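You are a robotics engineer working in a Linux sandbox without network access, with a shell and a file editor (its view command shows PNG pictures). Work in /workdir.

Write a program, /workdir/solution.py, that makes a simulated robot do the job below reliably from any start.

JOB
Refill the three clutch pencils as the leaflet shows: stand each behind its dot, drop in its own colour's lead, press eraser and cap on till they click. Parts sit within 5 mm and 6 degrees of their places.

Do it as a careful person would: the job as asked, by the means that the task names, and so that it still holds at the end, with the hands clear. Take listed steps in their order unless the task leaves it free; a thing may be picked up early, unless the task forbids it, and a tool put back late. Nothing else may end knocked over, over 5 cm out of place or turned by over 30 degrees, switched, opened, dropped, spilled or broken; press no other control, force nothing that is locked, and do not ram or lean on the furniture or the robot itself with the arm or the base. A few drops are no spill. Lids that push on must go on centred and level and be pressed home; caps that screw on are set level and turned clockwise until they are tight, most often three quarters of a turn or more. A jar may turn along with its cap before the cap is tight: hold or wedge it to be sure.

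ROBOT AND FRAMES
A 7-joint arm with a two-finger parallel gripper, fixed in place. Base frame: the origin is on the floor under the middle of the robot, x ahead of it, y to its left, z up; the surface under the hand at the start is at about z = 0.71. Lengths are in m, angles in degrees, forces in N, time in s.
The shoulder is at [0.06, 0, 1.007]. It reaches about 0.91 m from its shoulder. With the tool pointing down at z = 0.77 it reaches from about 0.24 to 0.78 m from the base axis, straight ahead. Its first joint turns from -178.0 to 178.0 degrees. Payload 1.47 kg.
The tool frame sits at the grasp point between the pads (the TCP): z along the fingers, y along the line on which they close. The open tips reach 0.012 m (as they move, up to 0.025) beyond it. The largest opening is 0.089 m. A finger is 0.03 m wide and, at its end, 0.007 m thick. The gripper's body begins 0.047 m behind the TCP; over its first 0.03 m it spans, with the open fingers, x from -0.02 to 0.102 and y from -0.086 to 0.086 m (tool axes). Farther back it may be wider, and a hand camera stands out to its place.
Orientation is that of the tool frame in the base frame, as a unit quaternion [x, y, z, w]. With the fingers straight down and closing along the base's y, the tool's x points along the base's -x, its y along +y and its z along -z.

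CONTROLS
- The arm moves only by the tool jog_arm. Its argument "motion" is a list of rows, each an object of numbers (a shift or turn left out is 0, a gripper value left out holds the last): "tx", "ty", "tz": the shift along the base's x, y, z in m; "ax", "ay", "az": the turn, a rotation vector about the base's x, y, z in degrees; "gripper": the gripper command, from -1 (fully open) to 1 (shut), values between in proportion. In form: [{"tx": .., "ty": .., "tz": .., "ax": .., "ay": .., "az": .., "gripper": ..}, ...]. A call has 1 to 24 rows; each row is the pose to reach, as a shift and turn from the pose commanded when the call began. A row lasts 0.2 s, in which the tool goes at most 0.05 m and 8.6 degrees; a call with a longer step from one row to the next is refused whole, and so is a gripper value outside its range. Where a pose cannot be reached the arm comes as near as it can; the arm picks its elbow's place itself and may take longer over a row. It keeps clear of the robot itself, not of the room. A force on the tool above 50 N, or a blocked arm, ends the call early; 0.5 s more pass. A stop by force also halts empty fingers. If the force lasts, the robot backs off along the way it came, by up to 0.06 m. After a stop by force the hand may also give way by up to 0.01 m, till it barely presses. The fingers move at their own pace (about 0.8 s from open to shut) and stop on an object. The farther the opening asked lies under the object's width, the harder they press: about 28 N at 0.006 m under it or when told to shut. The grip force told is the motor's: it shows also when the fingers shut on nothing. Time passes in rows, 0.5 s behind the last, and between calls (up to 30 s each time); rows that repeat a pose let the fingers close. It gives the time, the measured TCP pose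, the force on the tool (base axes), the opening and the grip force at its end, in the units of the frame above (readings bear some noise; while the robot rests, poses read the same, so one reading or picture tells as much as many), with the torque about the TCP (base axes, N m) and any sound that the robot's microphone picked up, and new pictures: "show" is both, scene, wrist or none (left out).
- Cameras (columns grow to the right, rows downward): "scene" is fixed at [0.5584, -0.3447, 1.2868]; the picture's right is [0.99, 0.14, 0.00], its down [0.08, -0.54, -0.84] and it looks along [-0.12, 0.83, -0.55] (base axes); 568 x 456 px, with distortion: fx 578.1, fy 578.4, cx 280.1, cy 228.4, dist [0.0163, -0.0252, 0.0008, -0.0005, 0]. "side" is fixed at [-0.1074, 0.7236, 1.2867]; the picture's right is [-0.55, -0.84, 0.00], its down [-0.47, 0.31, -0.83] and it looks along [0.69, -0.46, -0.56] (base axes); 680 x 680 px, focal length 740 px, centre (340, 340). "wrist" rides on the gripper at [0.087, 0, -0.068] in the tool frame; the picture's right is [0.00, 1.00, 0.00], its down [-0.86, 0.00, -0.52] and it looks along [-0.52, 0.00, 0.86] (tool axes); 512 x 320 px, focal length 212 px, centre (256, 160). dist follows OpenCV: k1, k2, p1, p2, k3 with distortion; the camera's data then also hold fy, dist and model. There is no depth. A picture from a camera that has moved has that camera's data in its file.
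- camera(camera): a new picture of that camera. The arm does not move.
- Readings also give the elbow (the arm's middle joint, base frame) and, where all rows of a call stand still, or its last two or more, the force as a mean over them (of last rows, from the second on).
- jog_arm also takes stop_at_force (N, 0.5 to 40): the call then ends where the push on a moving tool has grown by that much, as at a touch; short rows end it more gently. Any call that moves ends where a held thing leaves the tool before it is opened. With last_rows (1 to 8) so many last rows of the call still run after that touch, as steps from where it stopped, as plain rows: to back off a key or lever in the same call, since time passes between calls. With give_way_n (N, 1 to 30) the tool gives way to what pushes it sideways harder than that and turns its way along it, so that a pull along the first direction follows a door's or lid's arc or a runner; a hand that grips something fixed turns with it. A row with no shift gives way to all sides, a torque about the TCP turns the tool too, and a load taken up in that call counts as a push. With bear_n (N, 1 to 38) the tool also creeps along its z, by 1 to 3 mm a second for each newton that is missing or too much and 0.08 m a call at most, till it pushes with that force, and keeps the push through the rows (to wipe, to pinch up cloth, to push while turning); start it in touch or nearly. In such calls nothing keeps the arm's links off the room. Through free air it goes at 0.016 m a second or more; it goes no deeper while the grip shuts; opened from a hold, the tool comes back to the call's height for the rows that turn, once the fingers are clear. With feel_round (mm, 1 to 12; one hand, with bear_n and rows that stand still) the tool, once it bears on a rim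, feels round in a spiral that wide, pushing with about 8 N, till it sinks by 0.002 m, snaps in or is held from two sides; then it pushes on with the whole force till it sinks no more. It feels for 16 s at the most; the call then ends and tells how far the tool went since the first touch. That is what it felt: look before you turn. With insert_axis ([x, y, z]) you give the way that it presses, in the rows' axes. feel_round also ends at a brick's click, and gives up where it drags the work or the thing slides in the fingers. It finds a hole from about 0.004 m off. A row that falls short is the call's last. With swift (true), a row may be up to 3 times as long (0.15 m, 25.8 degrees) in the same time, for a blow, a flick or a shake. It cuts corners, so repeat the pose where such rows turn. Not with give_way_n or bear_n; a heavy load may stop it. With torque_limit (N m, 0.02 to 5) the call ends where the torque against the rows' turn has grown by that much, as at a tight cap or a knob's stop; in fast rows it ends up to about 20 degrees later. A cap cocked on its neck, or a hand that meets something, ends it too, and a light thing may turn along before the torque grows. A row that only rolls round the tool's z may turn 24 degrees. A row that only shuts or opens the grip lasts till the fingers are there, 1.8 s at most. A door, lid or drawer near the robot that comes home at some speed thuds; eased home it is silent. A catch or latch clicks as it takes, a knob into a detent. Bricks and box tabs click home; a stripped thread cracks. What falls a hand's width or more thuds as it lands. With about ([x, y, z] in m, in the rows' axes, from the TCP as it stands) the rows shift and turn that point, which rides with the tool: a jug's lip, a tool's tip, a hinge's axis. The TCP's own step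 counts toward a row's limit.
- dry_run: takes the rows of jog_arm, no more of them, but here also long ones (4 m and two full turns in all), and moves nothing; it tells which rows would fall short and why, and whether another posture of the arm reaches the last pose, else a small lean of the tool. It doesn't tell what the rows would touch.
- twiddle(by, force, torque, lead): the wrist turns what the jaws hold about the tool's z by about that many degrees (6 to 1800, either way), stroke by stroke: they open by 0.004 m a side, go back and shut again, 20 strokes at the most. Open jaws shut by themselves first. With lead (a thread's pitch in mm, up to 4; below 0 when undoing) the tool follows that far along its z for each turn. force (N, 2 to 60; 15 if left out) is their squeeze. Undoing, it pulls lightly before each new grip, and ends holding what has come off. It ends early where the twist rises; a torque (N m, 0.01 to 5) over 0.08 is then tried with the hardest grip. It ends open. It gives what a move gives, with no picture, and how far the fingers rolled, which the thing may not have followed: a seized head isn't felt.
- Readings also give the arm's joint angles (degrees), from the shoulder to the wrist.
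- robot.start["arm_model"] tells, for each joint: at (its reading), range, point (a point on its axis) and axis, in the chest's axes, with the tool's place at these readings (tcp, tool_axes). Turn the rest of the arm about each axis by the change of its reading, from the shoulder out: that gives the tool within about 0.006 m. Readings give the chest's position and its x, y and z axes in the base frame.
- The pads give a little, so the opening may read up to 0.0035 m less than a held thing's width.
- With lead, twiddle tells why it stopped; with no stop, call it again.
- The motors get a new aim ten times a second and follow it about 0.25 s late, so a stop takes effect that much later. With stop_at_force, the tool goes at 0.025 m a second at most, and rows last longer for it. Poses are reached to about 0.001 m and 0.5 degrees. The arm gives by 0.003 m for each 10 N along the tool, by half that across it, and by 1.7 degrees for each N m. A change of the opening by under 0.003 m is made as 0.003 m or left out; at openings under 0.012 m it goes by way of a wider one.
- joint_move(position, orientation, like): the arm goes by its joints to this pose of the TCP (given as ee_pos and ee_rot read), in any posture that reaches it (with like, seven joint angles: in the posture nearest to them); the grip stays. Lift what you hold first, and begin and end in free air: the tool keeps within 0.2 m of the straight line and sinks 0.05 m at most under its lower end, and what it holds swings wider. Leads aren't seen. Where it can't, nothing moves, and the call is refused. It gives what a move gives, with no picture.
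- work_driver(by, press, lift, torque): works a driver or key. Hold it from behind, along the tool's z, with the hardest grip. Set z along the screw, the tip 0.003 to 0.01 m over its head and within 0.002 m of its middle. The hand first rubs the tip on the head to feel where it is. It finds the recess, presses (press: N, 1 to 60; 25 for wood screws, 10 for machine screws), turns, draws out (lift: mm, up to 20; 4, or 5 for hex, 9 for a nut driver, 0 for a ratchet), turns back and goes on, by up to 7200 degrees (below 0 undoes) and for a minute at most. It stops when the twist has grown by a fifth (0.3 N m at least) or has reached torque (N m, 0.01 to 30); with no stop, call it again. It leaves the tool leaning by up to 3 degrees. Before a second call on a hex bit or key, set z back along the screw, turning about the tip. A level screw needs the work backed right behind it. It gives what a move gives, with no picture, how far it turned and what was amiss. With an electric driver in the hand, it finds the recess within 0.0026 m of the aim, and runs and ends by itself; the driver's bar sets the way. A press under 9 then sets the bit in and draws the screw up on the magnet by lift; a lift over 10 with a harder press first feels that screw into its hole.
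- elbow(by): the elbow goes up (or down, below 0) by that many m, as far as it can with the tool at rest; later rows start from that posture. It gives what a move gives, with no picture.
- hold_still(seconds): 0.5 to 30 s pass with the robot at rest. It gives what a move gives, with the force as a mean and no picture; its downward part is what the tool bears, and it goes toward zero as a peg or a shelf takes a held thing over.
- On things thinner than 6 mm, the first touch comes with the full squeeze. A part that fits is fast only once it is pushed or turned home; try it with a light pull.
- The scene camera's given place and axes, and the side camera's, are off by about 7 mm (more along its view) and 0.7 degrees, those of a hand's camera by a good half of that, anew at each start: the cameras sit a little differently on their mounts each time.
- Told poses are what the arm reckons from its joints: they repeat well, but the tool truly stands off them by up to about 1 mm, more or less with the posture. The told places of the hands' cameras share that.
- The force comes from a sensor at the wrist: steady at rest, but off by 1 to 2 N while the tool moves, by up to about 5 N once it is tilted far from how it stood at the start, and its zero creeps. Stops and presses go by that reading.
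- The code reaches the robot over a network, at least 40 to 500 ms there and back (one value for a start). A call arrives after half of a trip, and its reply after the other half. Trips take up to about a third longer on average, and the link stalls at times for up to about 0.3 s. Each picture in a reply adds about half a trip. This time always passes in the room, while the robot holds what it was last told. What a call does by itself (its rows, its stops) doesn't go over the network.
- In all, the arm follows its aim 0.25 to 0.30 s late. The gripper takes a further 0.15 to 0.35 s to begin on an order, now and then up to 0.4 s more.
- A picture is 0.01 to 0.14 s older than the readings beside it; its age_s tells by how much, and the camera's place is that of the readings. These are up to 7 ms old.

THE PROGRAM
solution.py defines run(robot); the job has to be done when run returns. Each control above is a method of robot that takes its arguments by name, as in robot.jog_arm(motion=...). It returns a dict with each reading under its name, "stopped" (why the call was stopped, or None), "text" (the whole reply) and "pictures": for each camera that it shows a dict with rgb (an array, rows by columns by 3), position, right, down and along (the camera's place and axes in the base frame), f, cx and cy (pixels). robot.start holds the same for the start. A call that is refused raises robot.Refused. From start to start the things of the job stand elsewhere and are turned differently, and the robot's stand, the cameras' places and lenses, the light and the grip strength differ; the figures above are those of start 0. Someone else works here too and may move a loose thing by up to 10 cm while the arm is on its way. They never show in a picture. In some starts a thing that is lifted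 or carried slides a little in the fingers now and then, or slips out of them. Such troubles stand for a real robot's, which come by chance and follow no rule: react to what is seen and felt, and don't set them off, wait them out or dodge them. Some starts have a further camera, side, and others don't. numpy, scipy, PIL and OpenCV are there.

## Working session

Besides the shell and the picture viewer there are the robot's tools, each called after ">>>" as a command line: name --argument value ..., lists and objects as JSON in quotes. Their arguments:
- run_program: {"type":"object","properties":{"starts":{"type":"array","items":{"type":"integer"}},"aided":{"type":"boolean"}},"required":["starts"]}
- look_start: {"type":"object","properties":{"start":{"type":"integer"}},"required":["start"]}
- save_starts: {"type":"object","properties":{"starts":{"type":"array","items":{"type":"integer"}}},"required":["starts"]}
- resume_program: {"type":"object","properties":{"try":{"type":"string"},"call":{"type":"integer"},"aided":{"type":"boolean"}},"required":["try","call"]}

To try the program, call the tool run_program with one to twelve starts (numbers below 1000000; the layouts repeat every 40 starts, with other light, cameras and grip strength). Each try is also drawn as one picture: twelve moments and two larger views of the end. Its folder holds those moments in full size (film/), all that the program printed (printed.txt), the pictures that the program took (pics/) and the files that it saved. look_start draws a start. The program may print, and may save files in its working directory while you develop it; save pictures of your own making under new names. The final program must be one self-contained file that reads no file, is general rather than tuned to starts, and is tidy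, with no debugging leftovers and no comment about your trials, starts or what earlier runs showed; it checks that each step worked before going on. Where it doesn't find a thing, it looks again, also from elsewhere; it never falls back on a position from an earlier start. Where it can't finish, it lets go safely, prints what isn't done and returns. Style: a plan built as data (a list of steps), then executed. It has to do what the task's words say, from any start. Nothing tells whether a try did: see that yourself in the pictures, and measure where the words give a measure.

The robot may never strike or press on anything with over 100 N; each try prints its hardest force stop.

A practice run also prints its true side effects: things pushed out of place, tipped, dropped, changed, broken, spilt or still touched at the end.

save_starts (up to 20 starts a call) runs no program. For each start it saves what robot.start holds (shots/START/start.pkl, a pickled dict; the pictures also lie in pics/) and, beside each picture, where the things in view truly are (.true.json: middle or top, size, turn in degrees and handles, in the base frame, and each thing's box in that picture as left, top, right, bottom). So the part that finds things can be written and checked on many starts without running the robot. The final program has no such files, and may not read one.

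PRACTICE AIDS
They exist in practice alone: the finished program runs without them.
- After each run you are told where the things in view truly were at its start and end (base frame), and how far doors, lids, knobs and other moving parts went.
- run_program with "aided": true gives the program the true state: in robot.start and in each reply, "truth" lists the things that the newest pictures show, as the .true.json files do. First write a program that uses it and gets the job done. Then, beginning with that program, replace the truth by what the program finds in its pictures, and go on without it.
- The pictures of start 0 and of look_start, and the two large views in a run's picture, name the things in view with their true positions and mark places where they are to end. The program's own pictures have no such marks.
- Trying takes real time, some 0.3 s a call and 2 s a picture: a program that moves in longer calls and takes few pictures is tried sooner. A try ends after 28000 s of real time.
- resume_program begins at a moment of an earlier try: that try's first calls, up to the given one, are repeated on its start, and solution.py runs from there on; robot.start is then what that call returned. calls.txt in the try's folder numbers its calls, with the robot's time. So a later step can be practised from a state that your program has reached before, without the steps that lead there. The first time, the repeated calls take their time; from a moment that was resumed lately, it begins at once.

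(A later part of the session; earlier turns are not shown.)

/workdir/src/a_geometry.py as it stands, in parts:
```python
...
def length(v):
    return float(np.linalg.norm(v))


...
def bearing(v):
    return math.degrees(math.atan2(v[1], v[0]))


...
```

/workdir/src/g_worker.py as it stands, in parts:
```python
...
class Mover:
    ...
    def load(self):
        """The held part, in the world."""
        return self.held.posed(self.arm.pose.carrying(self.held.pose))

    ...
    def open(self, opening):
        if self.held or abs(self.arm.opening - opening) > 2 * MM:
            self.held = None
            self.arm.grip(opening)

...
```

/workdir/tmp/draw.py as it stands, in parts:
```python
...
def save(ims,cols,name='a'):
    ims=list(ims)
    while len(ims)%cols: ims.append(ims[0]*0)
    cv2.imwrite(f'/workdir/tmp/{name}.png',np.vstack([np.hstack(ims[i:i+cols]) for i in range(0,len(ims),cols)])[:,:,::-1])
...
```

```bash
cd /workdir && cat src/e_world.py src/f_planner.py
```

```text
from e_vision import *


# --------------------------------------------------------------------------- the things on the table

TABLE = 0.71
WORK_AREA = np.array([0.45, 0.35, TABLE]), 0.6
ON_TABLE = Slack((8, 8, 0.5), (0.05, 0.05, 4))
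LOOSE = Slack((5, 5, 0.5), (2.5, 2.5, 15))
SEATED = Slack((1, 1, 0.7), (2, 2, 0))


def lying_pose(kind, middle, yaw):
    return Pose(middle - heading(yaw) * LENGTH[kind] / 2, np.column_stack([heading(yaw + 90), UP, heading(yaw)]))


def nearest_views(views, point, others, count=4):
    seeing = [view for view in views if view.sees(point[None], view.depth(others))[0]]
    return sorted(seeing or views, key=lambda view: length(view.pose.pos - point))[:count]


def darkness(views, others, points, reference):
    """By what share the points are darker than the reference points of each view, or None where none shows them."""
    ratios = [np.percentile(sample(view.hsv[2], view.project(points)), 30) /
              (np.percentile(sample(view.hsv[2], view.project(reference(view))), 30) + 1)
              for view in views if view.sees(np.vstack([points, reference(view)]), view.depth(others)).all()]
    return 1 - np.median(ratios) if ratios else None


def right_way(thing, views, others):
    """Above 0 where a pencil's dark grip or a cap's dark mouth is at the end that its pose says, else below 0."""
    if thing.kind == "pencil":
        grip = np.outer((0.03, 0.04, 0.05), UP)
        return darkness(views, others, thing.pose.to_world(grip), lambda _: thing.reversed().pose.to_world(grip)) or 0.0
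    if thing.kind != "cap":
        return 0.0

    def body(view):
        out = unit(np.cross(thing.axis, np.cross(view.pose.pos - thing.middle, thing.axis)))
        return np.array([thing.at(h) + out * RADIUS["cap"] for h in np.linspace(0.006, 0.022, 5)])

    verdict = 0.0
    for way, sign in ((thing, 1), (thing.reversed(), -1)):
        facing = [view for view in views if 0.4 < unit(way.middle - view.pose.pos) @ way.axis < 0.93]
        dark = darkness(facing, others, way.pose.to_world([heading(a) * 3.5 * MM for a in range(0, 360, 30)]), body)
        verdict += 0.0 if dark is None else sign * np.clip(dark - 0.3, -0.4, 0.4)
    return verdict


class Scene:
    """Where the things are, as the pictures have shown."""

    def __init__(self):
        self.things, self.table = [], TABLE
        self.dots, self.fitted = [], []

    def get(self, kind, colour=None):
        return next((thing for thing in self.things if (thing.kind, thing.colour) == (kind, colour)), None)

    def loose(self, kind, colour):
        return [thing for thing in self.without(*self.fitted) if (thing.kind, thing.colour) == (kind, colour)]

    def without(self, *things):
        return [thing for thing in self.things if thing not in things]

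    def forget(self, *things):
        self.things = self.without(*things)

    def ground(self, point):
        """The height of the table or plate under the point."""
        heights = [self.table]
        for thing in self.things:
            if thing.kind in ("stand", "rack", "rest"):
                corners = thing.pieces[0].corners
                if np.all(np.abs(thing.pose.to_local(point)[:2]) < corners.max(0)[:2]):
                    heights.append(thing.pose.pos[2] + corners[:, 2].max())
        return max(heights)

    def find_fixture(self, kind, views):
        others = [thing for thing in self.things if thing.kind in FIXTURES and thing.kind != kind]
        poses = [Pose(UP * self.table, turn(UP, yaw)) for yaw in range(0, 360, 4)]
        score, thing = Search(views, others, *WORK_AREA, 3 * MM).find(kind, None, poses)[0]
        thing, share = fit(thing, views, others, ON_TABLE)
        if score < 0.3 or share < 0.25:
            return False
        self.things = self.without(self.get(kind)) + [thing]
        return True

    def on_stand(self, hole, y):
        return self.get("stand").pose.to_world(np.array([50 * (hole - 1), y, 56]) * MM)

    def read_dots(self, views):
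        """Sets the colour of the dot in front of each hole; tells whether all three are plain to see."""
        dots = np.array([self.on_stand(hole, -21) for hole in range(3)])
        seen = {colour: np.median([sample(view.shade(colour), view.project(dots)) for view in views], 0) for colour in COLOURS}
        self.dots = max(permutations(COLOURS), key=lambda order: sum(seen[c][hole] for hole, c in enumerate(order)))
        return all(seen[colour][hole] > 0.3 for hole, colour in enumerate(self.dots))

    def add_rest(self):
        """The rest is under the pencils that lie well above the table."""
        pencils = [thing for thing in self.things if thing.kind == "pencil" and thing.middle[2] > self.table + 0.02]
        if pencils:
            nose = -unit(sum(pencil.axis * np.sign(pencil.axis @ pencils[0].axis) for pencil in pencils))
            middle = np.mean([pencil.at(66 * MM) for pencil in pencils], 0)
            self.things.append(Thing("rest", None, Pose(np.r_[middle[:2], self.table], turn(UP, bearing(nose)))))

    def clearings(self, views):
        """Points of the table, each with its distance from the table's edge and from things that aren't of the job."""
        search = Search(views, self.things, *WORK_AREA, 4 * MM)
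        known = cv2.medianBlur((search.plane("wood", self.table) > 0.3).astype(np.uint8), 3)
        for thing in self.things:
            foot = cv2.convexHull(((thing.pose.to_world(thing.corners)[:, :2] - search.corner) / search.cell).astype(np.int32))
            cv2.polylines(cv2.fillConvexPoly(known, foot, 1), [foot], True, 1, 6)
        width = cv2.distanceTransform(known, cv2.DIST_L2, 5) * search.cell
        return [(np.r_[search.corner + np.array([j, i]) * search.cell, self.table], width[i, j])
                for i, j in product(range(0, search.count, 6), repeat=2) if width[i, j] > 0.04]

    def resting_poses(self, kind):
        """The ways in which a loose part may rest: the height of the ground under it, and its poses."""
        def lying(level):
            step = {"pencil": 6, "lead": 4}.get(kind, 20)
            return [lying_pose(kind, UP * (level + RADIUS[kind]), yaw) for yaw in range(0, 180, step)]

        table, rack, rest, stand = self.table + np.array([0, 11, 6, 56]) * MM
        ways = [(level, lying(level)) for level in (table, rack, rest, stand)]
        if kind == "pencil":
            return [(None, lying(table + 21 * MM))] + ways
        if kind == "eraser":
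            return ways[:3] + [(table, [Pose(UP * (table + LENGTH[kind]), np.diag([-1.0, 1.0, -1.0]))])]
        return ways if kind == "lead" else ways + [(level, [Pose(UP * level, np.eye(3))]) for level in (table, rack)]

    def bears(self, thing, level):
        """Whether the ground under the thing is at that level."""
        return level is None or any(abs(self.ground(thing.middle + 3 * MM * heading(a)) - level) < 3 * MM
                                    for a in range(0, 360, 60))

    def racked(self, kind, colour):
        """A part of the kind in each of the rack's places for it."""
        y, z = {"lead": (50, 11), "eraser": (0, 5), "cap": (-50, 11)}[kind]
        return [Thing(kind, colour, Pose(self.get("rack").pose.to_world(np.array([x, y, z]) * MM), np.eye(3)))
                for x in (-45, 0, 45)]

    def places(self, kind, colour, views, others, middle, reach, cell, count):
        """The likeliest places of a loose part, best first, each with the best guesses of how it rests there."""
        search = Search(views, others, middle, reach, cell, ("leaflet", "stand") if kind == "eraser" else ("leaflet",))
        found, places = [], []
        for level, poses in self.resting_poses(kind):
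            found += [(score, thing) for score, thing in search.find(kind, colour, poses, count)
                      if score > 0.25 and self.bears(thing, level)]
            if kind == "pencil" and any(score > 0.5 for score, _ in found):
                break
        if kind != "pencil":
            near = [thing for thing in self.racked(kind, colour) if length((thing.middle - middle)[:2]) < reach]
            found += [(1.0, thing) for thing in near if likeness(thing, views, others) > 0.25]
        for _, thing in sorted(found, key=lambda pair: -pair[0]):
            place = next((p for p in places if length(p[0].middle - thing.middle) < 3 * MM + LENGTH[kind] / 2), None)
            if place:
                place.append(thing)
            else:
                places.append([thing])
        return [place[:4] for place in places[:count]]

    def judge(self, guesses, views, others):
        """The merit and the fitted pose of the guess that looks best, either way round."""
        results = []
        for guess in guesses:
            for way in (guess, guess.reversed()) if guess.lying or guess.kind == "cap" else (guess,):
                way, share = fit(way, views, others, LOOSE)
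                merit = 0.3 * share + 0.7 * likeness(way, views, others)
                results.append((merit + 0.3 * right_way(way, views, others) + 0.06 * min(way.axis[2], 0), merit, way))
        return max(results, key=lambda result: result[0])[1:]

    def find_loose(self, kind, colour, views, count=1):
        """Adds up to that many parts of the kind that the views show."""
        places = self.places(kind, colour, views, self.things, *WORK_AREA, 2 * MM, 3 * count)
        judged = [self.judge(place, nearest_views(views, place[0].middle, self.things), self.things) for place in places]
        log("  loose", kind, colour, *["%.2f %s z%.0f" % (m, (t.middle * 1000).round(), t.axis[2]) for m, t in judged if m > 0.3])  # dev
        self.things += [thing for merit, thing in sorted(judged, key=lambda pair: -pair[0])[:count] if merit > 0.4]

    def find_parts(self, kind, colour, views):
        """Adds the loose parts of the kind and colour that the views show; of erasers, the doubtful ones too."""
        if kind == "lead":
            tubes = self.racked(kind, colour)
            near = nearest_views(views, tubes[1].top, self.things)
            lead, share = max((fit(tube, near, self.things, SEATED) for tube in tubes), key=lambda pair: pair[1])
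            if share > 0.35:
                return self.things.append(lead)
        return self.find_loose(kind, colour, views, 4 if kind == "eraser" else 1)

    def examine(self, thing, views):
        """Sets the pose of a loose part by close views; tells whether it is still there."""
        others = self.without(thing)
        places = self.places(thing.kind, thing.colour, views, others, thing.middle, LENGTH[thing.kind] / 2 + 0.03, MM, 1)
        merit, near = self.judge(places[0], views, others) if places else (0, None)
        if merit > 0.45:
            thing.pose = near.pose
        log("  examine", thing, merit, thing.middle * 1000, "yaw %.0f z %.2f" % (bearing(thing.axis), thing.axis[2]), "rw", right_way(thing, views, others))  # dev
        return merit > 0.45
from e_world import *


# --------------------------------------------------------------------------- planning

BERTH = {"leaflet": 3 * MM, "backdrop": 12 * MM, "stand": 1.5 * MM, "rack": 0.3 * MM, "rest": 1.5 * MM,
         "pencil": 2 * MM, "lead": 3 * MM, "eraser": 0.5 * MM, "cap": 0.5 * MM}
# How much of each part may stay free below the fingertips, in mm, the best first.
FREE_END = {"pencil": (57, 52, 64, 75), "lead": (58, 50, 68), "eraser": (8.5,), "cap": (11.5, 8.5)}
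# The leans of the hand for taking a lying and a standing part, and what each costs.
LYING_LEANS = {45: 0.0, 37: 0.2, 55: 0.4, 30: 0.5, 26: 1.0, 65: 1.2, 18: 2.0, -30: 1.6, -26: 1.8, -37: 2.0, -18: 2.2, -10: 2.6}
STANDING_LEANS = {15: 0.0, 0: 0.3, 30: 0.5, -15: 1.0, 45: 1.2}
FAILED = math.inf, None


def cheapest(options, judge, usual=0.6):
    """The lowest cost and the best result of judge(option) -> (extra cost, result) over (cost, option) pairs."""
    lowest, best = FAILED
    for cost, option in sorted(options, key=lambda pair: pair[0]):
        if cost + usual >= lowest:
            break
        extra, result = judge(option)
        if cost + extra < lowest:
            lowest, best = cost + extra, result
    return lowest, best


def upright_lean(held):
    """The lean of the hand at which the part in it stands upright."""
    return math.degrees(math.atan2(held.axis[0], -held.axis[2]))


def fitting_holds(part, ground):
    """Costs and poses of the hand that take a part so that it can be set in, lower end first."""
    tip = fingertip(2 * RADIUS[part.kind])
    for rank, free in enumerate(np.array(FREE_END[part.kind]) * MM):
        if part.lying:
            for lean, cost in LYING_LEANS.items():
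                way, slope = np.sign(lean), math.radians(abs(lean))
                height = max(free, (6.8 + 2.2 / math.tan(slope)) * MM)
                depth = min(part.at(height)[2] - ground - 0.3 * MM, 12 * MM)
                run = min(depth / math.sin(slope), 2 * FINGER_EDGE)
                outlet = way * (run - FINGER_EDGE), 0, tip - (depth - run * math.sin(slope)) / math.cos(slope)
                if height < LENGTH[part.kind] - 4.5 * MM:
                    yield cost + rank / 2, pose_with(outlet, part.at(height), hand_axes(bearing(-way * part.axis), lean))
        elif part.axis[2] > 0:
            for side, (lean, cost), edge in product(range(0, 360, 15), STANDING_LEANS.items(), (0, -10, 10)):
                yield (cost + rank / 2 + abs(edge) / 40,
                       pose_with((edge * MM, 0, tip), part.at(free), hand_axes(side, lean)))


def spare_holds(part, ground, sides, outward):
    """Costs and poses of the hand that take a part anyhow, to lay it down elsewhere."""
    tilts = [(0, 0), (0, 4), (0, 8), (0, 12), (12, 0), (-12, 0), (25, 0), (-25, 0), (40, 0)]
    for side, (lean, tilt) in product(sides, tilts):
        rot = turn(heading(outward - 90), tilt) @ hand_axes(side, lean)
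        skew = math.degrees(math.asin(min(abs(rot[:, 1] @ part.axis), 1.0)))
        if not part.lying:
            contacts = np.array([part.middle - UP * (LENGTH[part.kind] / 2 - 4 * MM)])
        elif skew > 45:
            contacts = np.array([part.at(0), part.top])
        else:
            contacts = np.array([part.at(12.5 * MM) if part.kind == "eraser" else part.middle])
        width = LENGTH[part.kind] if skew > 45 else 2 * RADIUS[part.kind]
        middle, tip = contacts.mean(0), fingertip(width)
        corners = np.array(list(product((-FINGER_EDGE, FINGER_EDGE), np.array([-1, 1]) * (width / 2 + 10 * MM), [tip])))
        for edge in np.array((0, -6, 6, -9, 9, -11, 11, -12.5, 12.5, -14, 14) if part.lying else (-11,)) * MM:
            pose = pose_with((edge, 0, tip), middle, rot)
            pose.pos += rot[:, 2] * min((pose.to_world(corners)[:, 2].min() - ground - 0.3 * MM) / -rot[2, 2], 12 * MM)
            local = pose.to_local(contacts)
            margin = min(FINGER_EDGE - np.abs(local[:, 0]).max(), tip - local[:, 2].max())
            if margin > 0.3 * MM:
                yield 3 * math.exp(-margin / (1.5 * MM)) + min(skew, 90 - skew) / 25 + abs(lean) / 40 + tilt / 15, pose


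@dataclass
class Station:
    """A pose to work in, with the fingers' opening; the hand comes down to it from a pose above everything."""
    pose: Pose
    opening: float
    above: Pose
    posture: np.ndarray


class Planner:
    """Finds poses and ways that keep the hand off the things of the scene."""

    def __init__(self, start, scene):
        self.kinematics, self.scene, self.shunned = Kinematics(start), scene, []

    def outward(self, point):
        return bearing(point - self.kinematics.shoulder)

    def obstacles(self):
        leaflet = self.scene.get("leaflet")
        return self.scene.things + ([Thing("backdrop", None, leaflet.pose)] if leaflet else [])

    @staticmethod
    def cloud(opening, held=None):
        hand = hand_cloud(round(opening, 3))
        return hand if held is None else np.vstack([hand, held.pose.to_world(held.corners)])

    def room(self, pose, cloud, ignore=()):
        """The free space between the hand and the things, less the berth that each is given."""
        points = pose.to_world(cloud)
        return min([thing.distance(points[points[:, 2] < thing.pose.pos[2] + thing.bounds[1, 2] + 0.03]) - BERTH[thing.kind]
                    for thing in self.obstacles() if thing not in ignore], default=0.03)

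    def forearm_room(self, posture):
        elbow, wrist, _ = self.kinematics.forward(posture)
        line = np.linspace(elbow[0], wrist[0], 8)
        return min([line[:, 2].min() - self.scene.table - 0.08] +
                   [thing.distance(line, 0.2) - 0.075 for thing in self.obstacles()])

    def above(self, pose, cloud):
        """The pose raised till the hand and its load are over all that stands on the table, but for the leaflet."""
        lowest = pose.to_world(cloud)[:, 2].min()
        return pose.shifted(UP * max(0.0, self.scene.table + 0.175 - lowest))

    def station(self, pose, opening, held=None, ignore=(), room=0.0, floor=0.0):
        """The cost of working in the pose, and its station."""
        if any(length(pose.pos - p.pos) < 0.04 and length(turn_vector(pose.rot @ p.rot.T)) < 20 for p in self.shunned):
            return FAILED
        hand = self.cloud(opening)
        if pose.to_world(hand)[:, 2].min() < self.scene.table + floor - 0.3 * MM:
            return FAILED
        free = self.room(pose, hand, ignore) - room
        if free < 0:
            return FAILED
        posture, strain = self.kinematics.posture(pose)
        if posture is None or strain > 6 or self.forearm_room(posture) < 0:
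            return FAILED
        above = self.above(pose, self.cloud(opening, held))
        high_posture, high_strain = self.kinematics.posture(above, posture)
        if high_posture is None or np.abs(high_posture - posture).max() > 70:
            return FAILED
        return max(strain, high_strain) + 3 * math.exp(-free / (1.5 * MM)), Station(pose, opening, above, high_posture)

    def routes(self, start, goal, cloud):
        """Clear ways by the joints, as lists of postures; the later ones draw the arm back and up."""
        back = np.array([0, -1.0, 0, 0, 0, 0, 0])
        ways = [[goal]] + [[(start + goal) / 2 + by * back, goal] for by in (10, 25)]
        for way in ways + [[start + by * back, goal + by * back, goal] for by in (12, 25, 40)]:
            legs = zip([start] + way, way)
            path = np.vstack([np.linspace(a, b, int(np.abs(b - a).max() / 8) + 2)[1:] for a, b in legs])[:-1]
            poses = self.kinematics.forward(path)[2] if len(path) else []
            if all(p.to_world(cloud)[:, 2].min() > self.scene.table + 0.12 and self.room(p, cloud) > 8 * MM for p in poses):
                yield way

    def viewpoint(self, mount, target, side, height, distance, floor):
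        """A station from which the camera sees the target, about from that bearing, elevation and distance."""
        grips = [hand_axes(s, lean) for s in range(0, 360, 20) for lean in (-30, -15, 0, 15, 30, 45, 60, 75)]
        cameras = np.array(grips) @ mount.rot
        options = []
        for aside, higher in product((0, -20, 20, -45, 45, -80, 80, 180), (0, 15, -15, 30)):
            elevation = math.radians(np.clip(height + higher, 25, 90))
            out = heading(side + aside) * math.cos(elevation) + UP * math.sin(elevation)
            x, y, z = (-out @ cameras).T
            off = (abs(aside) * math.cos(math.radians(height)) + abs(higher)) / 12.0
            for i in np.flatnonzero((np.abs(x) < 0.5 * z) & (y > -0.5 * z) & (y < 0.15 * z)):
                options += [(off + 3 * (x[i] ** 2 + (y[i] + 0.1) ** 2) + 6 * math.log(far),
                             (target + out * distance * far, grips[i])) for far in (1, 1.2, 1.5, 2, 2.6)]
        others = [thing for thing in self.scene.things if thing.distance(target[None]) > 3 * MM]

        def judge(option):
            eye, rot = option
            cost, station = self.station(pose_with(mount.pos, eye, rot), WIDE_OPEN, room=14 * MM, floor=floor)
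            if station and any(thing.hides(eye, target[None], 2 * MM)[0] for thing in others):
                cost += 6
            return cost, station

        return cheapest(options, judge)[1]

    def setting(self, held, seat, ignore=()):
        """The cost and the station for holding the part upright with its lower end at the seat."""
        lean, opening = upright_lean(held), 2 * RADIUS[held.kind] + 12 * MM
        options = [(0.0, pose_with(held.pose.pos, seat, hand_axes(side, lean))) for side in range(0, 360, 15)]
        return cheapest(options, lambda pose: self.station(pose, opening, held, ignore, floor=15 * MM))

    def grasp(self, part, pose):
        """The cost and the station for taking the part in that pose, with the fingers as wide as there is room."""
        spread = pose.to_local(part.pose.to_world(part.corners))[:, 1]
        options = [(cost, 2 * np.abs(spread).max() + spare * MM) for spare, cost in ((14, 0.0), (8, 0.5), (4.5, 1.5))]
        return cheapest(options, lambda opening: self.station(pose, opening, part.posed(pose.seeing(part.pose)), [part]))

    def fitting_grasp(self, part, seat, ignore=()):
        """The best station for taking the part so that it can then be set in at the seat."""
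        settings = {}

        def judge(pose):
            cost, station = self.grasp(part, pose)
            if station:
                held = part.posed(pose.seeing(part.pose))
                key = round(upright_lean(held) / 5), *np.round(held.pose.pos / (4 * MM))
                if key not in settings:
                    settings[key] = self.setting(held, seat, ignore)[0]
                cost += settings[key]
            return cost, station

        return cheapest(fitting_holds(part, self.scene.ground(part.middle)), judge)[1]

    def spare_grasp(self, part):
        """The best station for taking the part across or along itself, or along the edge of a fixture beside it."""
        if not part.lying:
            sides = range(0, 360, 15)
        elif LENGTH[part.kind] > 0.04:
            sides = bearing(part.axis) + np.array([0, 180])
        else:
            beside = [thing for thing in self.scene.things if thing.kind in FIXTURES and thing.distance(part.middle[None]) < 0.025]
            lines = [part.axis] + [thing.pose.rot[:, 0] for thing in beside]
            sides = [bearing(line) + twist for line in lines for twist in (0, 90, 180, 270)]
        holds = spare_holds(part, self.scene.ground(part.middle), sides, self.outward(part.middle))
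        return cheapest(holds, lambda pose: self.grasp(part, pose))[1]

    def parking(self, held, opening, clearings):
        """A station for laying the part down on bare table, where it is easy to take."""
        half, spots = LENGTH[held.kind] / 2, []
        for spot, width in clearings:
            free = min(thing.distance(spot[None] + UP * 4 * MM, 0.2) for thing in self.obstacles()) - half
            cost = max(0.0, 0.1 + half - width) / 0.02 + max(0.0, 0.055 - free) / 0.015
            if free > 0.015:
                spots.append((cost + abs(length((spot - self.kinematics.shoulder)[:2]) - 0.54) / 0.1, spot))
        spots = sorted(spots, key=lambda pair: pair[0])[:40]
        level = upright_lean(held) - 90 * np.sign(upright_lean(held))
        cloud, options = self.cloud(opening, held), []
        for lean in (level, 0, 12, -12, 25, -25, 40, 55, 65):
            pose = Pose(np.zeros(3), hand_axes(0, lean))
            part, lowest = held.posed(pose.carrying(held.pose)), pose.to_world(cloud)[:, 2].min()
            awkward = (part.middle[2] - lowest - RADIUS[part.kind]) / (1.5 * MM) + 2 * abs(part.axis[2])
            for (cost, spot), aside in product(spots if part.lying else (), (0, 30, -30, 60, -60, 90, -90, 180)):
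                spin = turn(UP, self.outward(spot) + aside - bearing(-part.axis))
                options.append((cost + awkward + abs(aside) / 50, Pose(spot - spin @ np.r_[part.middle[:2], lowest], spin @ pose.rot)))

        def judge(pose):
            cost, station = self.station(pose, opening + 8 * MM, held, room=8 * MM, floor=-2 * MM)
            if station:
                part = held.posed(pose.carrying(held.pose))
                laid = lying_pose(part.kind, np.r_[part.middle[:2], self.scene.table + RADIUS[part.kind]], bearing(part.axis))
                holds = [hold for hold in fitting_holds(part.posed(laid), self.scene.table) if hold[0] < 1]
                cost += min(cheapest(holds, lambda hold: self.station(hold, 0.03, room=10 * MM, floor=-MM))[0], 8)
            return cost, station

        return cheapest(options, judge, 1.2)[1]
```

```bash
cd /workdir; ls tmp runs | head -120
```

```text
runs:
003_start0
004_start0
004_start1
004_start4
004_start7
005_start0
006_start0
007_start0
008_start0
009_start0
010_start0
011_start0
012_start0
013_start0
014_start0
015_start0
016_start0
017_start41
017_start43
018_start40
018_start42
018_start44
018_start46
018_start47
018_start49
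018_start51
018_start52
018_start53
018_start55
018_start59
018_start73
019_start80
019_start81
019_start83

tmp:
a.png
b.png
cal.pkl
cal1.py
cal2.py
cls.py
draw.py
e.png
found.pkl
lay0.png
lay1.png
layouts.py
lg.py
lg.sh
mont.py
ov.py
overlay.py
overview.py
p.png
p1.py
p2.py
p3.py
p4.py
p5.py
p6.py
recs.py
recview.py
show.py
t.py
v1.py
v2.py
v3.py
v4.py
v5.py
v6.py
viz.py
```

```bash
cd /workdir && cat tmp/lg.py tmp/draw.py tmp/mont.py tmp/recs.py; ls runs/019_start81 runs/019_start81/pics | head -30; python3 tmp/lg.py 81 | grep -v "^ *[0-9.]* *view" | grep -n -i "cap" | cut -c1-170 | head -70
```

```text
import sys,re,glob
a=[x for x in sys.argv[1:] if x[0]!='-']; v='-v' in sys.argv
d=sorted(glob.glob('/workdir/runs/*_start'+a[0]))[-1] if '_' not in a[0] else '/workdir/runs/'+a[0]
t0,t1=(float(a[1]),float(a[2])) if len(a)>2 else (0,1e9)
for l in open(d+'/log.txt'):
    m=re.match(r' *([\d.]+) (.*)',l)
    if not m or not t0<=float(m[1])<=t1: continue
    b=m[2].strip()
    if b[0]=='.' and 'heard' not in b and not v: continue
    if b.startswith('view') and not v and '-w' not in sys.argv: continue
    b=re.sub(r',? ?"joints allow.*?\]','',b); b=re.sub(r"stopped in row \d+: the force on the tool changed.*got","F",b); b=re.sub(' +',' ',b).replace('the ','')
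    print('%.0f'%float(m[1]),b[:150])
import sys; sys.path.insert(0,'/workdir/src'); sys.path.insert(0,'/workdir/tmp')
from recs import *
def draw(v,things,sc=2,crop=None,gain=1.5,edges=None):
    im=cv2.resize((v.rgb*gain).clip(0,255).astype(np.uint8),None,fx=sc,fy=sc,interpolation=cv2.INTER_CUBIC)
    P=lambda uv:np.rint(((uv+.5)*sc-.5)*16).astype(np.int32)
    for t in things:
        for pc in t.pieces:
            X=t.pose.to_world(pc.corners)
            if v.pose.to_local(X)[:,2].min()<.02: continue
            uv=v.project(X)
            if len(X)<=8:
                for i in range(len(X)):
                    for j in range(i):
                        if ((np.abs(pc.corners[[i,j]]@pc.planes[:,:3].T+pc.planes[:,3])<1e-6).all(0)).sum()>=2: cv2.line(im,tuple(map(int,P(uv[i]))),tuple(map(int,P(uv[j]))),(255,255,0),1,cv2.LINE_AA,4)
            else: cv2.polylines(im,[P(cv2.convexHull(uv.astype(np.float32))[:,0])],True,(0,255,255) if pc is not t.pieces[0] else (255,40,40),1,cv2.LINE_AA,4)
    for e,t in edges or []:
        uv=v.project(t.pose.to_world(e.points)); uv=uv-e.normals*e.misses(t.pose,v.pose)[:,None]
        for p,w in zip(uv,e.weights): cv2.circle(im,tuple(map(int,P(p))),16,(int(255*(1-w)),int(255*w),0),-1,cv2.LINE_AA,4)
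    if crop is not None:
        c,r=crop; c=np.rint((v.project(c)+.5)*sc).astype(int).clip(0,[im.shape[1],im.shape[0]]); im=cv2.copyMakeBorder(im,r,r,r,r,0)[c[1]:c[1]+2*r,c[0]:c[0]+2*r].copy()
    return im
def save(ims,cols,name='a'):
    ims=list(ims)
    while len(ims)%cols: ims.append(ims[0]*0)
    cv2.imwrite(f'/workdir/tmp/{name}.png',np.vstack([np.hstack(ims[i:i+cols]) for i in range(0,len(ims),cols)])[:,:,::-1])
def mkviews(cam,L): return [(tag,View(cam,r['pictures']['wrist']['rgb'],tool_pose(r),r['opening'])) for tag,r in L]
import sys,cv2,numpy as np
out=sys.argv[1]; cols=int(sys.argv[2]); sc=float(sys.argv[3]); fs=sys.argv[4:]
ims=[]
for f in fs:
    crop=None
    if ':' in f: f,c=f.split(':'); crop=list(map(int,c.split(',')))
    m=cv2.imread(f)
    if crop: m=m[crop[1]:crop[3],crop[0]:crop[2]]
    m=cv2.resize(m,None,fx=sc,fy=sc,interpolation=cv2.INTER_CUBIC)
    cv2.putText(m,f.split('/')[-1][:-4],(4,14),0,.5,(0,255,255),1); ims.append(m)
h=max(m.shape[0] for m in ims); w=max(m.shape[1] for m in ims)
W=np.zeros((h*((len(ims)+cols-1)//cols),w*cols,3),np.uint8)
for i,m in enumerate(ims): W[i//cols*h:i//cols*h+m.shape[0],i%cols*w:i%cols*w+m.shape[1]]=m
cv2.imwrite(out,W)
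import sys,pickle,glob; sys.path.insert(0,'/workdir/src')
from f_planner import *
np.set_printoptions(suppress=True,precision=2,linewidth=200)
def recs(only=None):
    for d in sorted(glob.glob('/workdir/runs/01[78]_start*')):
        s=int(d.split('start')[1])
        if only and s not in only: continue
        yield (s,*pickle.load(open(d+'/rec.pkl','rb')))
def tr(T,name): return [t for t in T if t['name']==name]
runs/019_start81:
calls.txt
dump.pkl
film
film.png
log.txt
pics
printed.txt
solution.py

runs/019_start81/pics:
000_scene.json
000_scene.png
000_side.json
000_side.png
000_wrist.json
000_wrist.png
002_wrist.json
002_wrist.png
004_wrist.json
004_wrist.png
007_wrist.json
007_wrist.png
011_wrist.json
011_wrist.png
016_wrist.json
016_wrist.png
021_wrist.json
021_wrist.png
026_wrist.json
6:67 loose cap pink [('0.86', array([512., 124., 735.]), array([-0., 0., 1.]))]
7:67 loose cap blue [('0.84', array([494., 159., 728.]), array([0.5, 0.9, 0. ])), ('0.35', array([999., 179., 717.]), array([ 1. , -0.1, -0. ]))]
8:67 loose cap green [('0.78', array([448., 188., 735.]), array([ 0., -0., 1.]))]
141:832 STEP press cap onto middle pencil cpu 28
142:856 examine blue cap 0.79 [493.7 158.4 728.1] yaw -117 z -0.00 rw 0.29
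143:856 grasp blue cap spare lean 180 42.02 [ 39. 3. -20. 123. 1. 54. 46.]
145:879 gripped blue cap 27.90 [-0.4 -0.3 0. ]
148:884 TROUBLE blue cap slipped out of fingers
149:884 STEP press cap onto middle pencil cpu 32
150:884 search cap blue 0
151:903 loose cap blue [('0.73', array([735., -1., 718.]), array([ 0.9, -0.4, -0. ]))]
152:926 examine blue cap 0.76 [734.4 -0.6 716.1] yaw -23 z 0.01 rw 0.07
153:926 grasp blue cap spare lean 89 27.91 [-2. 46. 3. 59. -2. 75. 24.]
156:950 gripped blue cap 13.70 [0.1 0.4 0. ]
158:994 examine blue cap 0.77 [618.1 13.6 716.6] yaw -149 z 0.01 rw 0.10
159:994 grasp blue cap fitting lean -59 28.00 [ 6. 7. -8. 127. 40. 26. -66.]
162:1016 gripped blue cap 13.20 [-0.1 0.1 -0.4]
193:1127 TROUBLE blue cap doesn't go in
195:1149 STEP press cap onto middle pencil cpu 36
196:1173 examine blue cap 0.79 [640. -9.6 716.9] yaw 178 z -0.00 rw 0.00
197:1173 grasp blue cap fitting lean -45 28.00 [-20. 11. 28. 136. 44. -15. -40.]
200:1196 gripped blue cap 13.20 [ 0. 0.4 -0.4]
231:1306 TROUBLE blue cap doesn't go in
234:1328 STEP press cap onto middle pencil cpu 39
235:1350 examine blue cap 0.78 [664.6 86.2 716.7] yaw 8 z -0.01 rw 0.00
236:1350 grasp blue cap fitting lean 81 28.00 [ 9. 48. -1. 54. 1. 88. 0.]
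239:1372 gripped blue cap 13.70 [ 0.2 -0.5 -0.5]
240:1375 TROUBLE blue cap slipped out of fingers
241:1376 STEP press cap onto middle pencil cpu 39
242:1376 search cap blue 0
243:1393 loose cap blue [('0.78', array([765., 140., 717.]), array([ 1. , 0.1, -0. ]))]
244:1420 examine blue cap 0.83 [764.8 139.7 716.6] yaw 4 z -0.00 rw 0.38
245:1420 grasp blue cap spare lean 130 28.00 [ 22. 31. -12. 102. -2. 8. 12.]
247:1424 STEP press cap onto middle pencil cpu 43
248:1457 examine blue cap 0.85 [764.8 139.6 716.9] yaw 5 z -0.02 rw 0.34
249:1457 grasp blue cap spare lean -116 27.97 [ -18. 43. 41. 83. -44. 43. -148.]
252:1479 gripped blue cap 13.20 [-0.3 -0.2 0.4]
254:1524 examine blue cap 0.80 [618.9 13.3 716.7] yaw -178 z 0.02 rw 0.00
255:1524 grasp blue cap fitting lean -71 28.00 [ -0. 7. 2. 124. -0. 31. 0.]
258:1545 gripped blue cap 13.20 [-0.4 0.3 -0.1]
277:1632 TROUBLE blue cap doesn't click
278:1635 STEP press cap onto left pencil cpu 48
279:1657 examine pink cap 0.87 [512.1 123.8 734.9] yaw -26 z 1.00 rw 0.40
280:1657 grasp pink cap fitting lean 15 28.19 [ 1. 4. 7. 121. 17. 58. -106.]
282:1680 gripped pink cap 14.10 [-0.4 0.1 0.5]
285:1685 TROUBLE pink cap slipped out of fingers
286:1685 STEP press cap onto left pencil cpu 48
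287:1685 search cap pink 0
288:1700 loose cap pink [('0.85', array([485., 194., 735.]), array([-0., 0., 1.])), ('0.43', array([327., 368., 773.]), array([-0.4, -0.9, 0. ])), ('0.49', arr
289:1723 examine pink cap 0.89 [484.8 194.5 734.7] yaw 151 z 1.00 rw 0.40
290:1723 grasp pink cap fitting lean 15 28.04 [ 25. 5. -7. 119. 18. 60. -112.]
292:1746 gripped pink cap 14.10 [-0.4 0.1 0.7]
300:1771 STEP press cap onto right pencil cpu 50
301:1796 examine green cap 0.85 [448. 187.3 734.6] yaw 51 z 1.00 rw 0.40
302:1796 grasp green cap fitting lean 15 28.11 [ 12. 1. 7. 123. 15. 63. -124.]
304:1820 gripped green cap 13.20 [-0.4 0.3 -0.1]
```

```bash
cd /workdir && python3 tmp/lg.py 81 830 1560 -w | grep -B3 "examine" | cut -c1-120 | head -50; cat runs/019_start81/pics/002_wrist.json
```

```text
832 STEP press cap onto middle pencil cpu 28
844 view 63 shoot_from call 405
856 view 64 shoot_from call 410
856 examine blue cap 0.79 [493.7 158.4 728.1] yaw -117 z -0.00 rw 0.29
--
903 loose cap blue [('0.73', array([735., -1., 718.]), array([ 0.9, -0.4, -0. ]))]
913 view 69 shoot_from call 437
926 view 70 shoot_from call 442
926 examine blue cap 0.76 [734.4 -0.6 716.1] yaw -23 z 0.01 rw 0.07
--
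953 park at [617.6 13.8 736.1]
982 view 72 shoot_from call 466
994 view 73 shoot_from call 471
994 examine blue cap 0.77 [618.1 13.6 716.6] yaw -149 z 0.01 rw 0.10
--
1149 STEP press cap onto middle pencil cpu 36
1161 view 81 shoot_from call 584
1173 view 82 shoot_from call 589
1173 examine blue cap 0.79 [640. -9.6 716.9] yaw 178 z -0.00 rw 0.00
--
1328 STEP press cap onto middle pencil cpu 39
1338 view 90 shoot_from call 701
1350 view 91 shoot_from call 706
1350 examine blue cap 0.78 [664.6 86.2 716.7] yaw 8 z -0.01 rw 0.00
--
1393 loose cap blue [('0.78', array([765., 140., 717.]), array([ 1. , 0.1, -0. ]))]
1405 view 96 shoot_from call 736
1420 view 97 shoot_from call 743
1420 examine blue cap 0.83 [764.8 139.7 716.6] yaw 4 z -0.00 rw 0.38
--
1424 STEP press cap onto middle pencil cpu 43
1441 view 98 shoot_from call 750
1457 view 99 shoot_from call 757
1457 examine blue cap 0.85 [764.8 139.6 716.9] yaw 5 z -0.02 rw 0.34
--
1482 park at [620. 14.1 739.6]
1512 view 101 shoot_from call 781
1524 view 102 shoot_from call 786
1524 examine blue cap 0.80 [618.9 13.3 716.7] yaw -178 z 0.02 rw 0.00
{"position": [0.3793, 0.3176, 1.1609], "right": [0.7066, -0.7076, 0.0019], "down": [-0.6988, -0.6982, -0.155], "along": [0.111, 0.1081, -0.9879], "f": 211.7, "cx": 256.0, "cy": 160.0, "age_s": 0.045}
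```

```bash
cd /workdir && cat > tmp/pic.py <<'E'
import sys,json,glob; sys.path.insert(0,'/workdir/tmp')
from draw import *
def crop(run,call,P,r=40,sc=4,gain=1.4):
    f='/workdir/runs/%s/pics/%03d_wrist'%(run,call); j=json.load(open(f+'.json')); im=cv2.imread(f+'.png')[:,:,::-1]
    L=(np.array(P)/1000-j['position'])@np.column_stack([j[k] for k in('right','down','along')]); u=(L[:2]/L[2]*j['f']+[j['cx'],j['cy']]).astype(int).clip(0,[511,319])
    im=cv2.copyMakeBorder(im,r,r,r,r,0)[u[1]:u[1]+2*r,u[0]:u[0]+2*r]
    im=cv2.resize((im*gain).clip(0,255).astype(np.uint8),None,fx=sc,fy=sc,interpolation=cv2.INTER_CUBIC)
    d=np.array(j['position'])-np.array(P)/1000
    cv2.putText(im,'%d b%.0f e%.0f d%.0f'%(call,bearing(d),math.degrees(math.asin(d[2]/length(d))),length(d)*1000),(4,14),0,.5,(255,255,0),1)
    return im
E
python3 - <<'E'
import sys; sys.path.insert(0,'/workdir/tmp')
from pic import *
L=[(405,410,(493.7,158.4,728)),(437,442,(734,0,716)),(466,471,(618,13.6,716)),(584,589,(640,-9.6,717)),(701,706,(664.6,86,717)),(736,743,(764.8,139.7,717))]
save([crop('019_start81',c,P,36,4) for a,b,P in L for c in (a,b)],4)
E
```

```text
Traceback (most recent call last):
  File "<stdin>", line 4, in <module>
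  File "/workdir/tmp/pic.py", line 4, in crop
    f='/workdir/runs/%s/pics/%03d_wrist'%(run,call); j=json.load(open(f+'.json')); im=cv2.imread(f+'.png')[:,:,::-1]
                                                                 ~~~~^^^^^^^^^^^
FileNotFoundError: [Errno 2] No such file or directory: '/workdir/runs/019_start81/pics/405_wrist.json'
```

View /workdir/tmp/a.png

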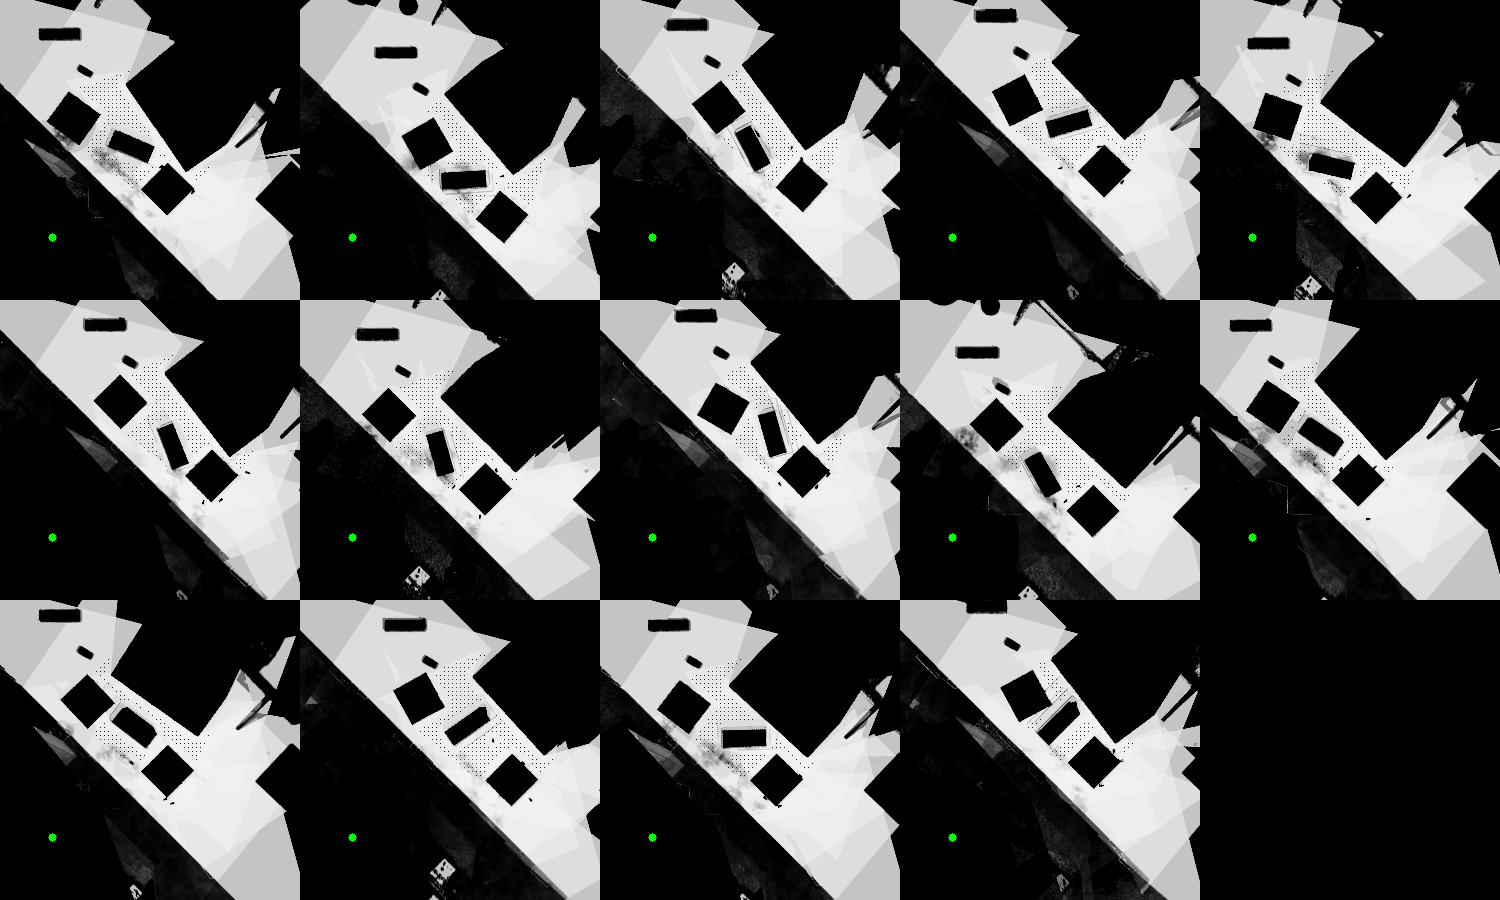

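```bash
cd /workdir && ls runs/019_start81/pics/*wrist.png | wc -l; grep -c " view " runs/019_start81/log.txt; sed -i "s|f='/workdir/runs/%s/pics/%03d_wrist'%(run,call);|f=sorted(glob.glob('/workdir/runs/%s/pics/*_wrist.png'%run))[call+1][:-4];|" tmp/pic.py
python3 - <<'E'
import sys; sys.path.insert(0,'/workdir/tmp')
from pic import *
L=[(63,64,(493.7,158.4,728)),(69,70,(734,0,716)),(72,73,(618,13.6,716)),(81,82,(640,-9.6,717)),(90,91,(664.6,86,717)),(96,97,(764.8,139.7,717))]
save([crop('019_start81',c,P,36,4) for a,b,P in L for c in (a,b)],4)
E
```

```text
123
122
```

View /workdir/tmp/a.png

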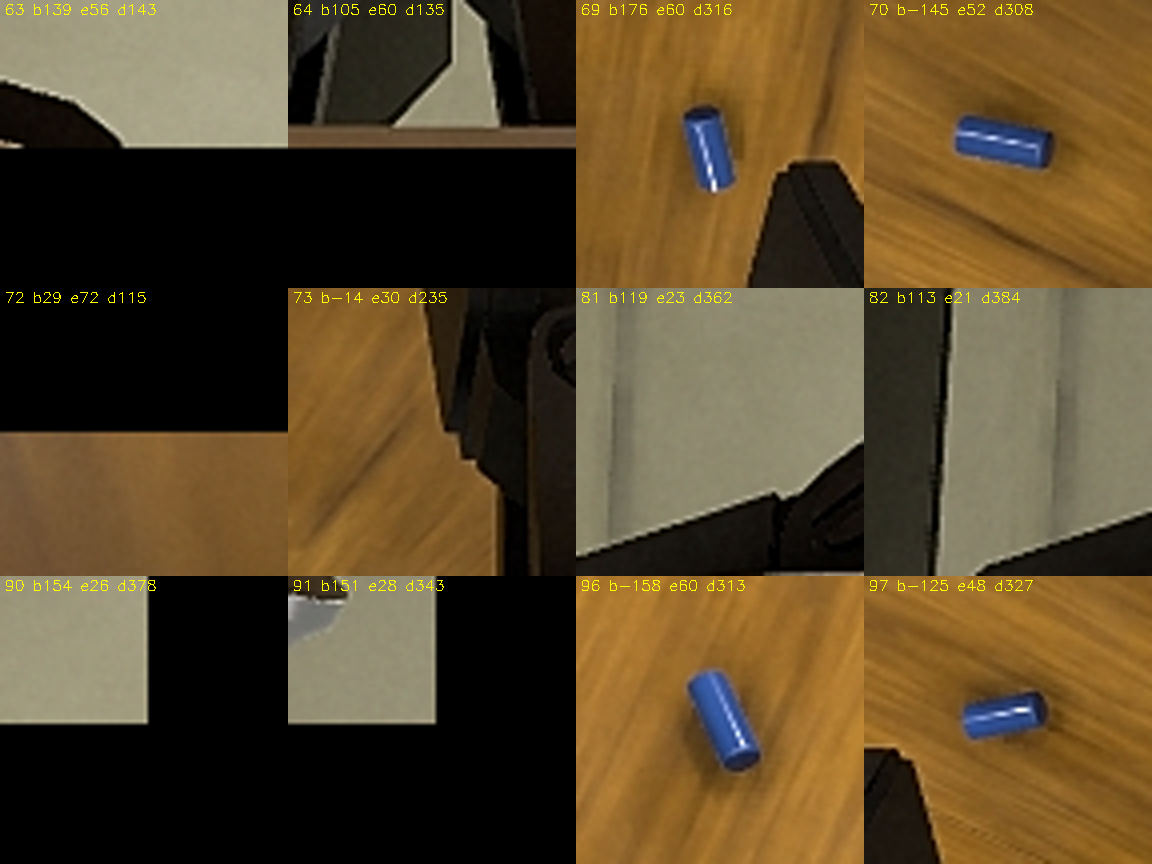

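```bash
cd /workdir && sed -i "s|sorted(glob.glob('/workdir/runs/%s/pics/\*_wrist.png'%run))|sorted(glob.glob('/workdir/runs/%s/pics/*_wrist.png'%run),key=lambda f:int(f.split('/')[-1].split('_')[0]))|" tmp/pic.py
python3 - <<'E'
import sys; sys.path.insert(0,'/workdir/tmp')
from pic import *
L=[(63,64,(493.7,158.4,728)),(69,70,(734,0,716)),(72,73,(618,13.6,716)),(81,82,(640,-9.6,717)),(90,91,(664.6,86,717)),(96,97,(764.8,139.7,717))]
save([crop('019_start81',c,P,36,4) for a,b,P in L for c in (a,b)],4)
E
```

```text
(no output)
```

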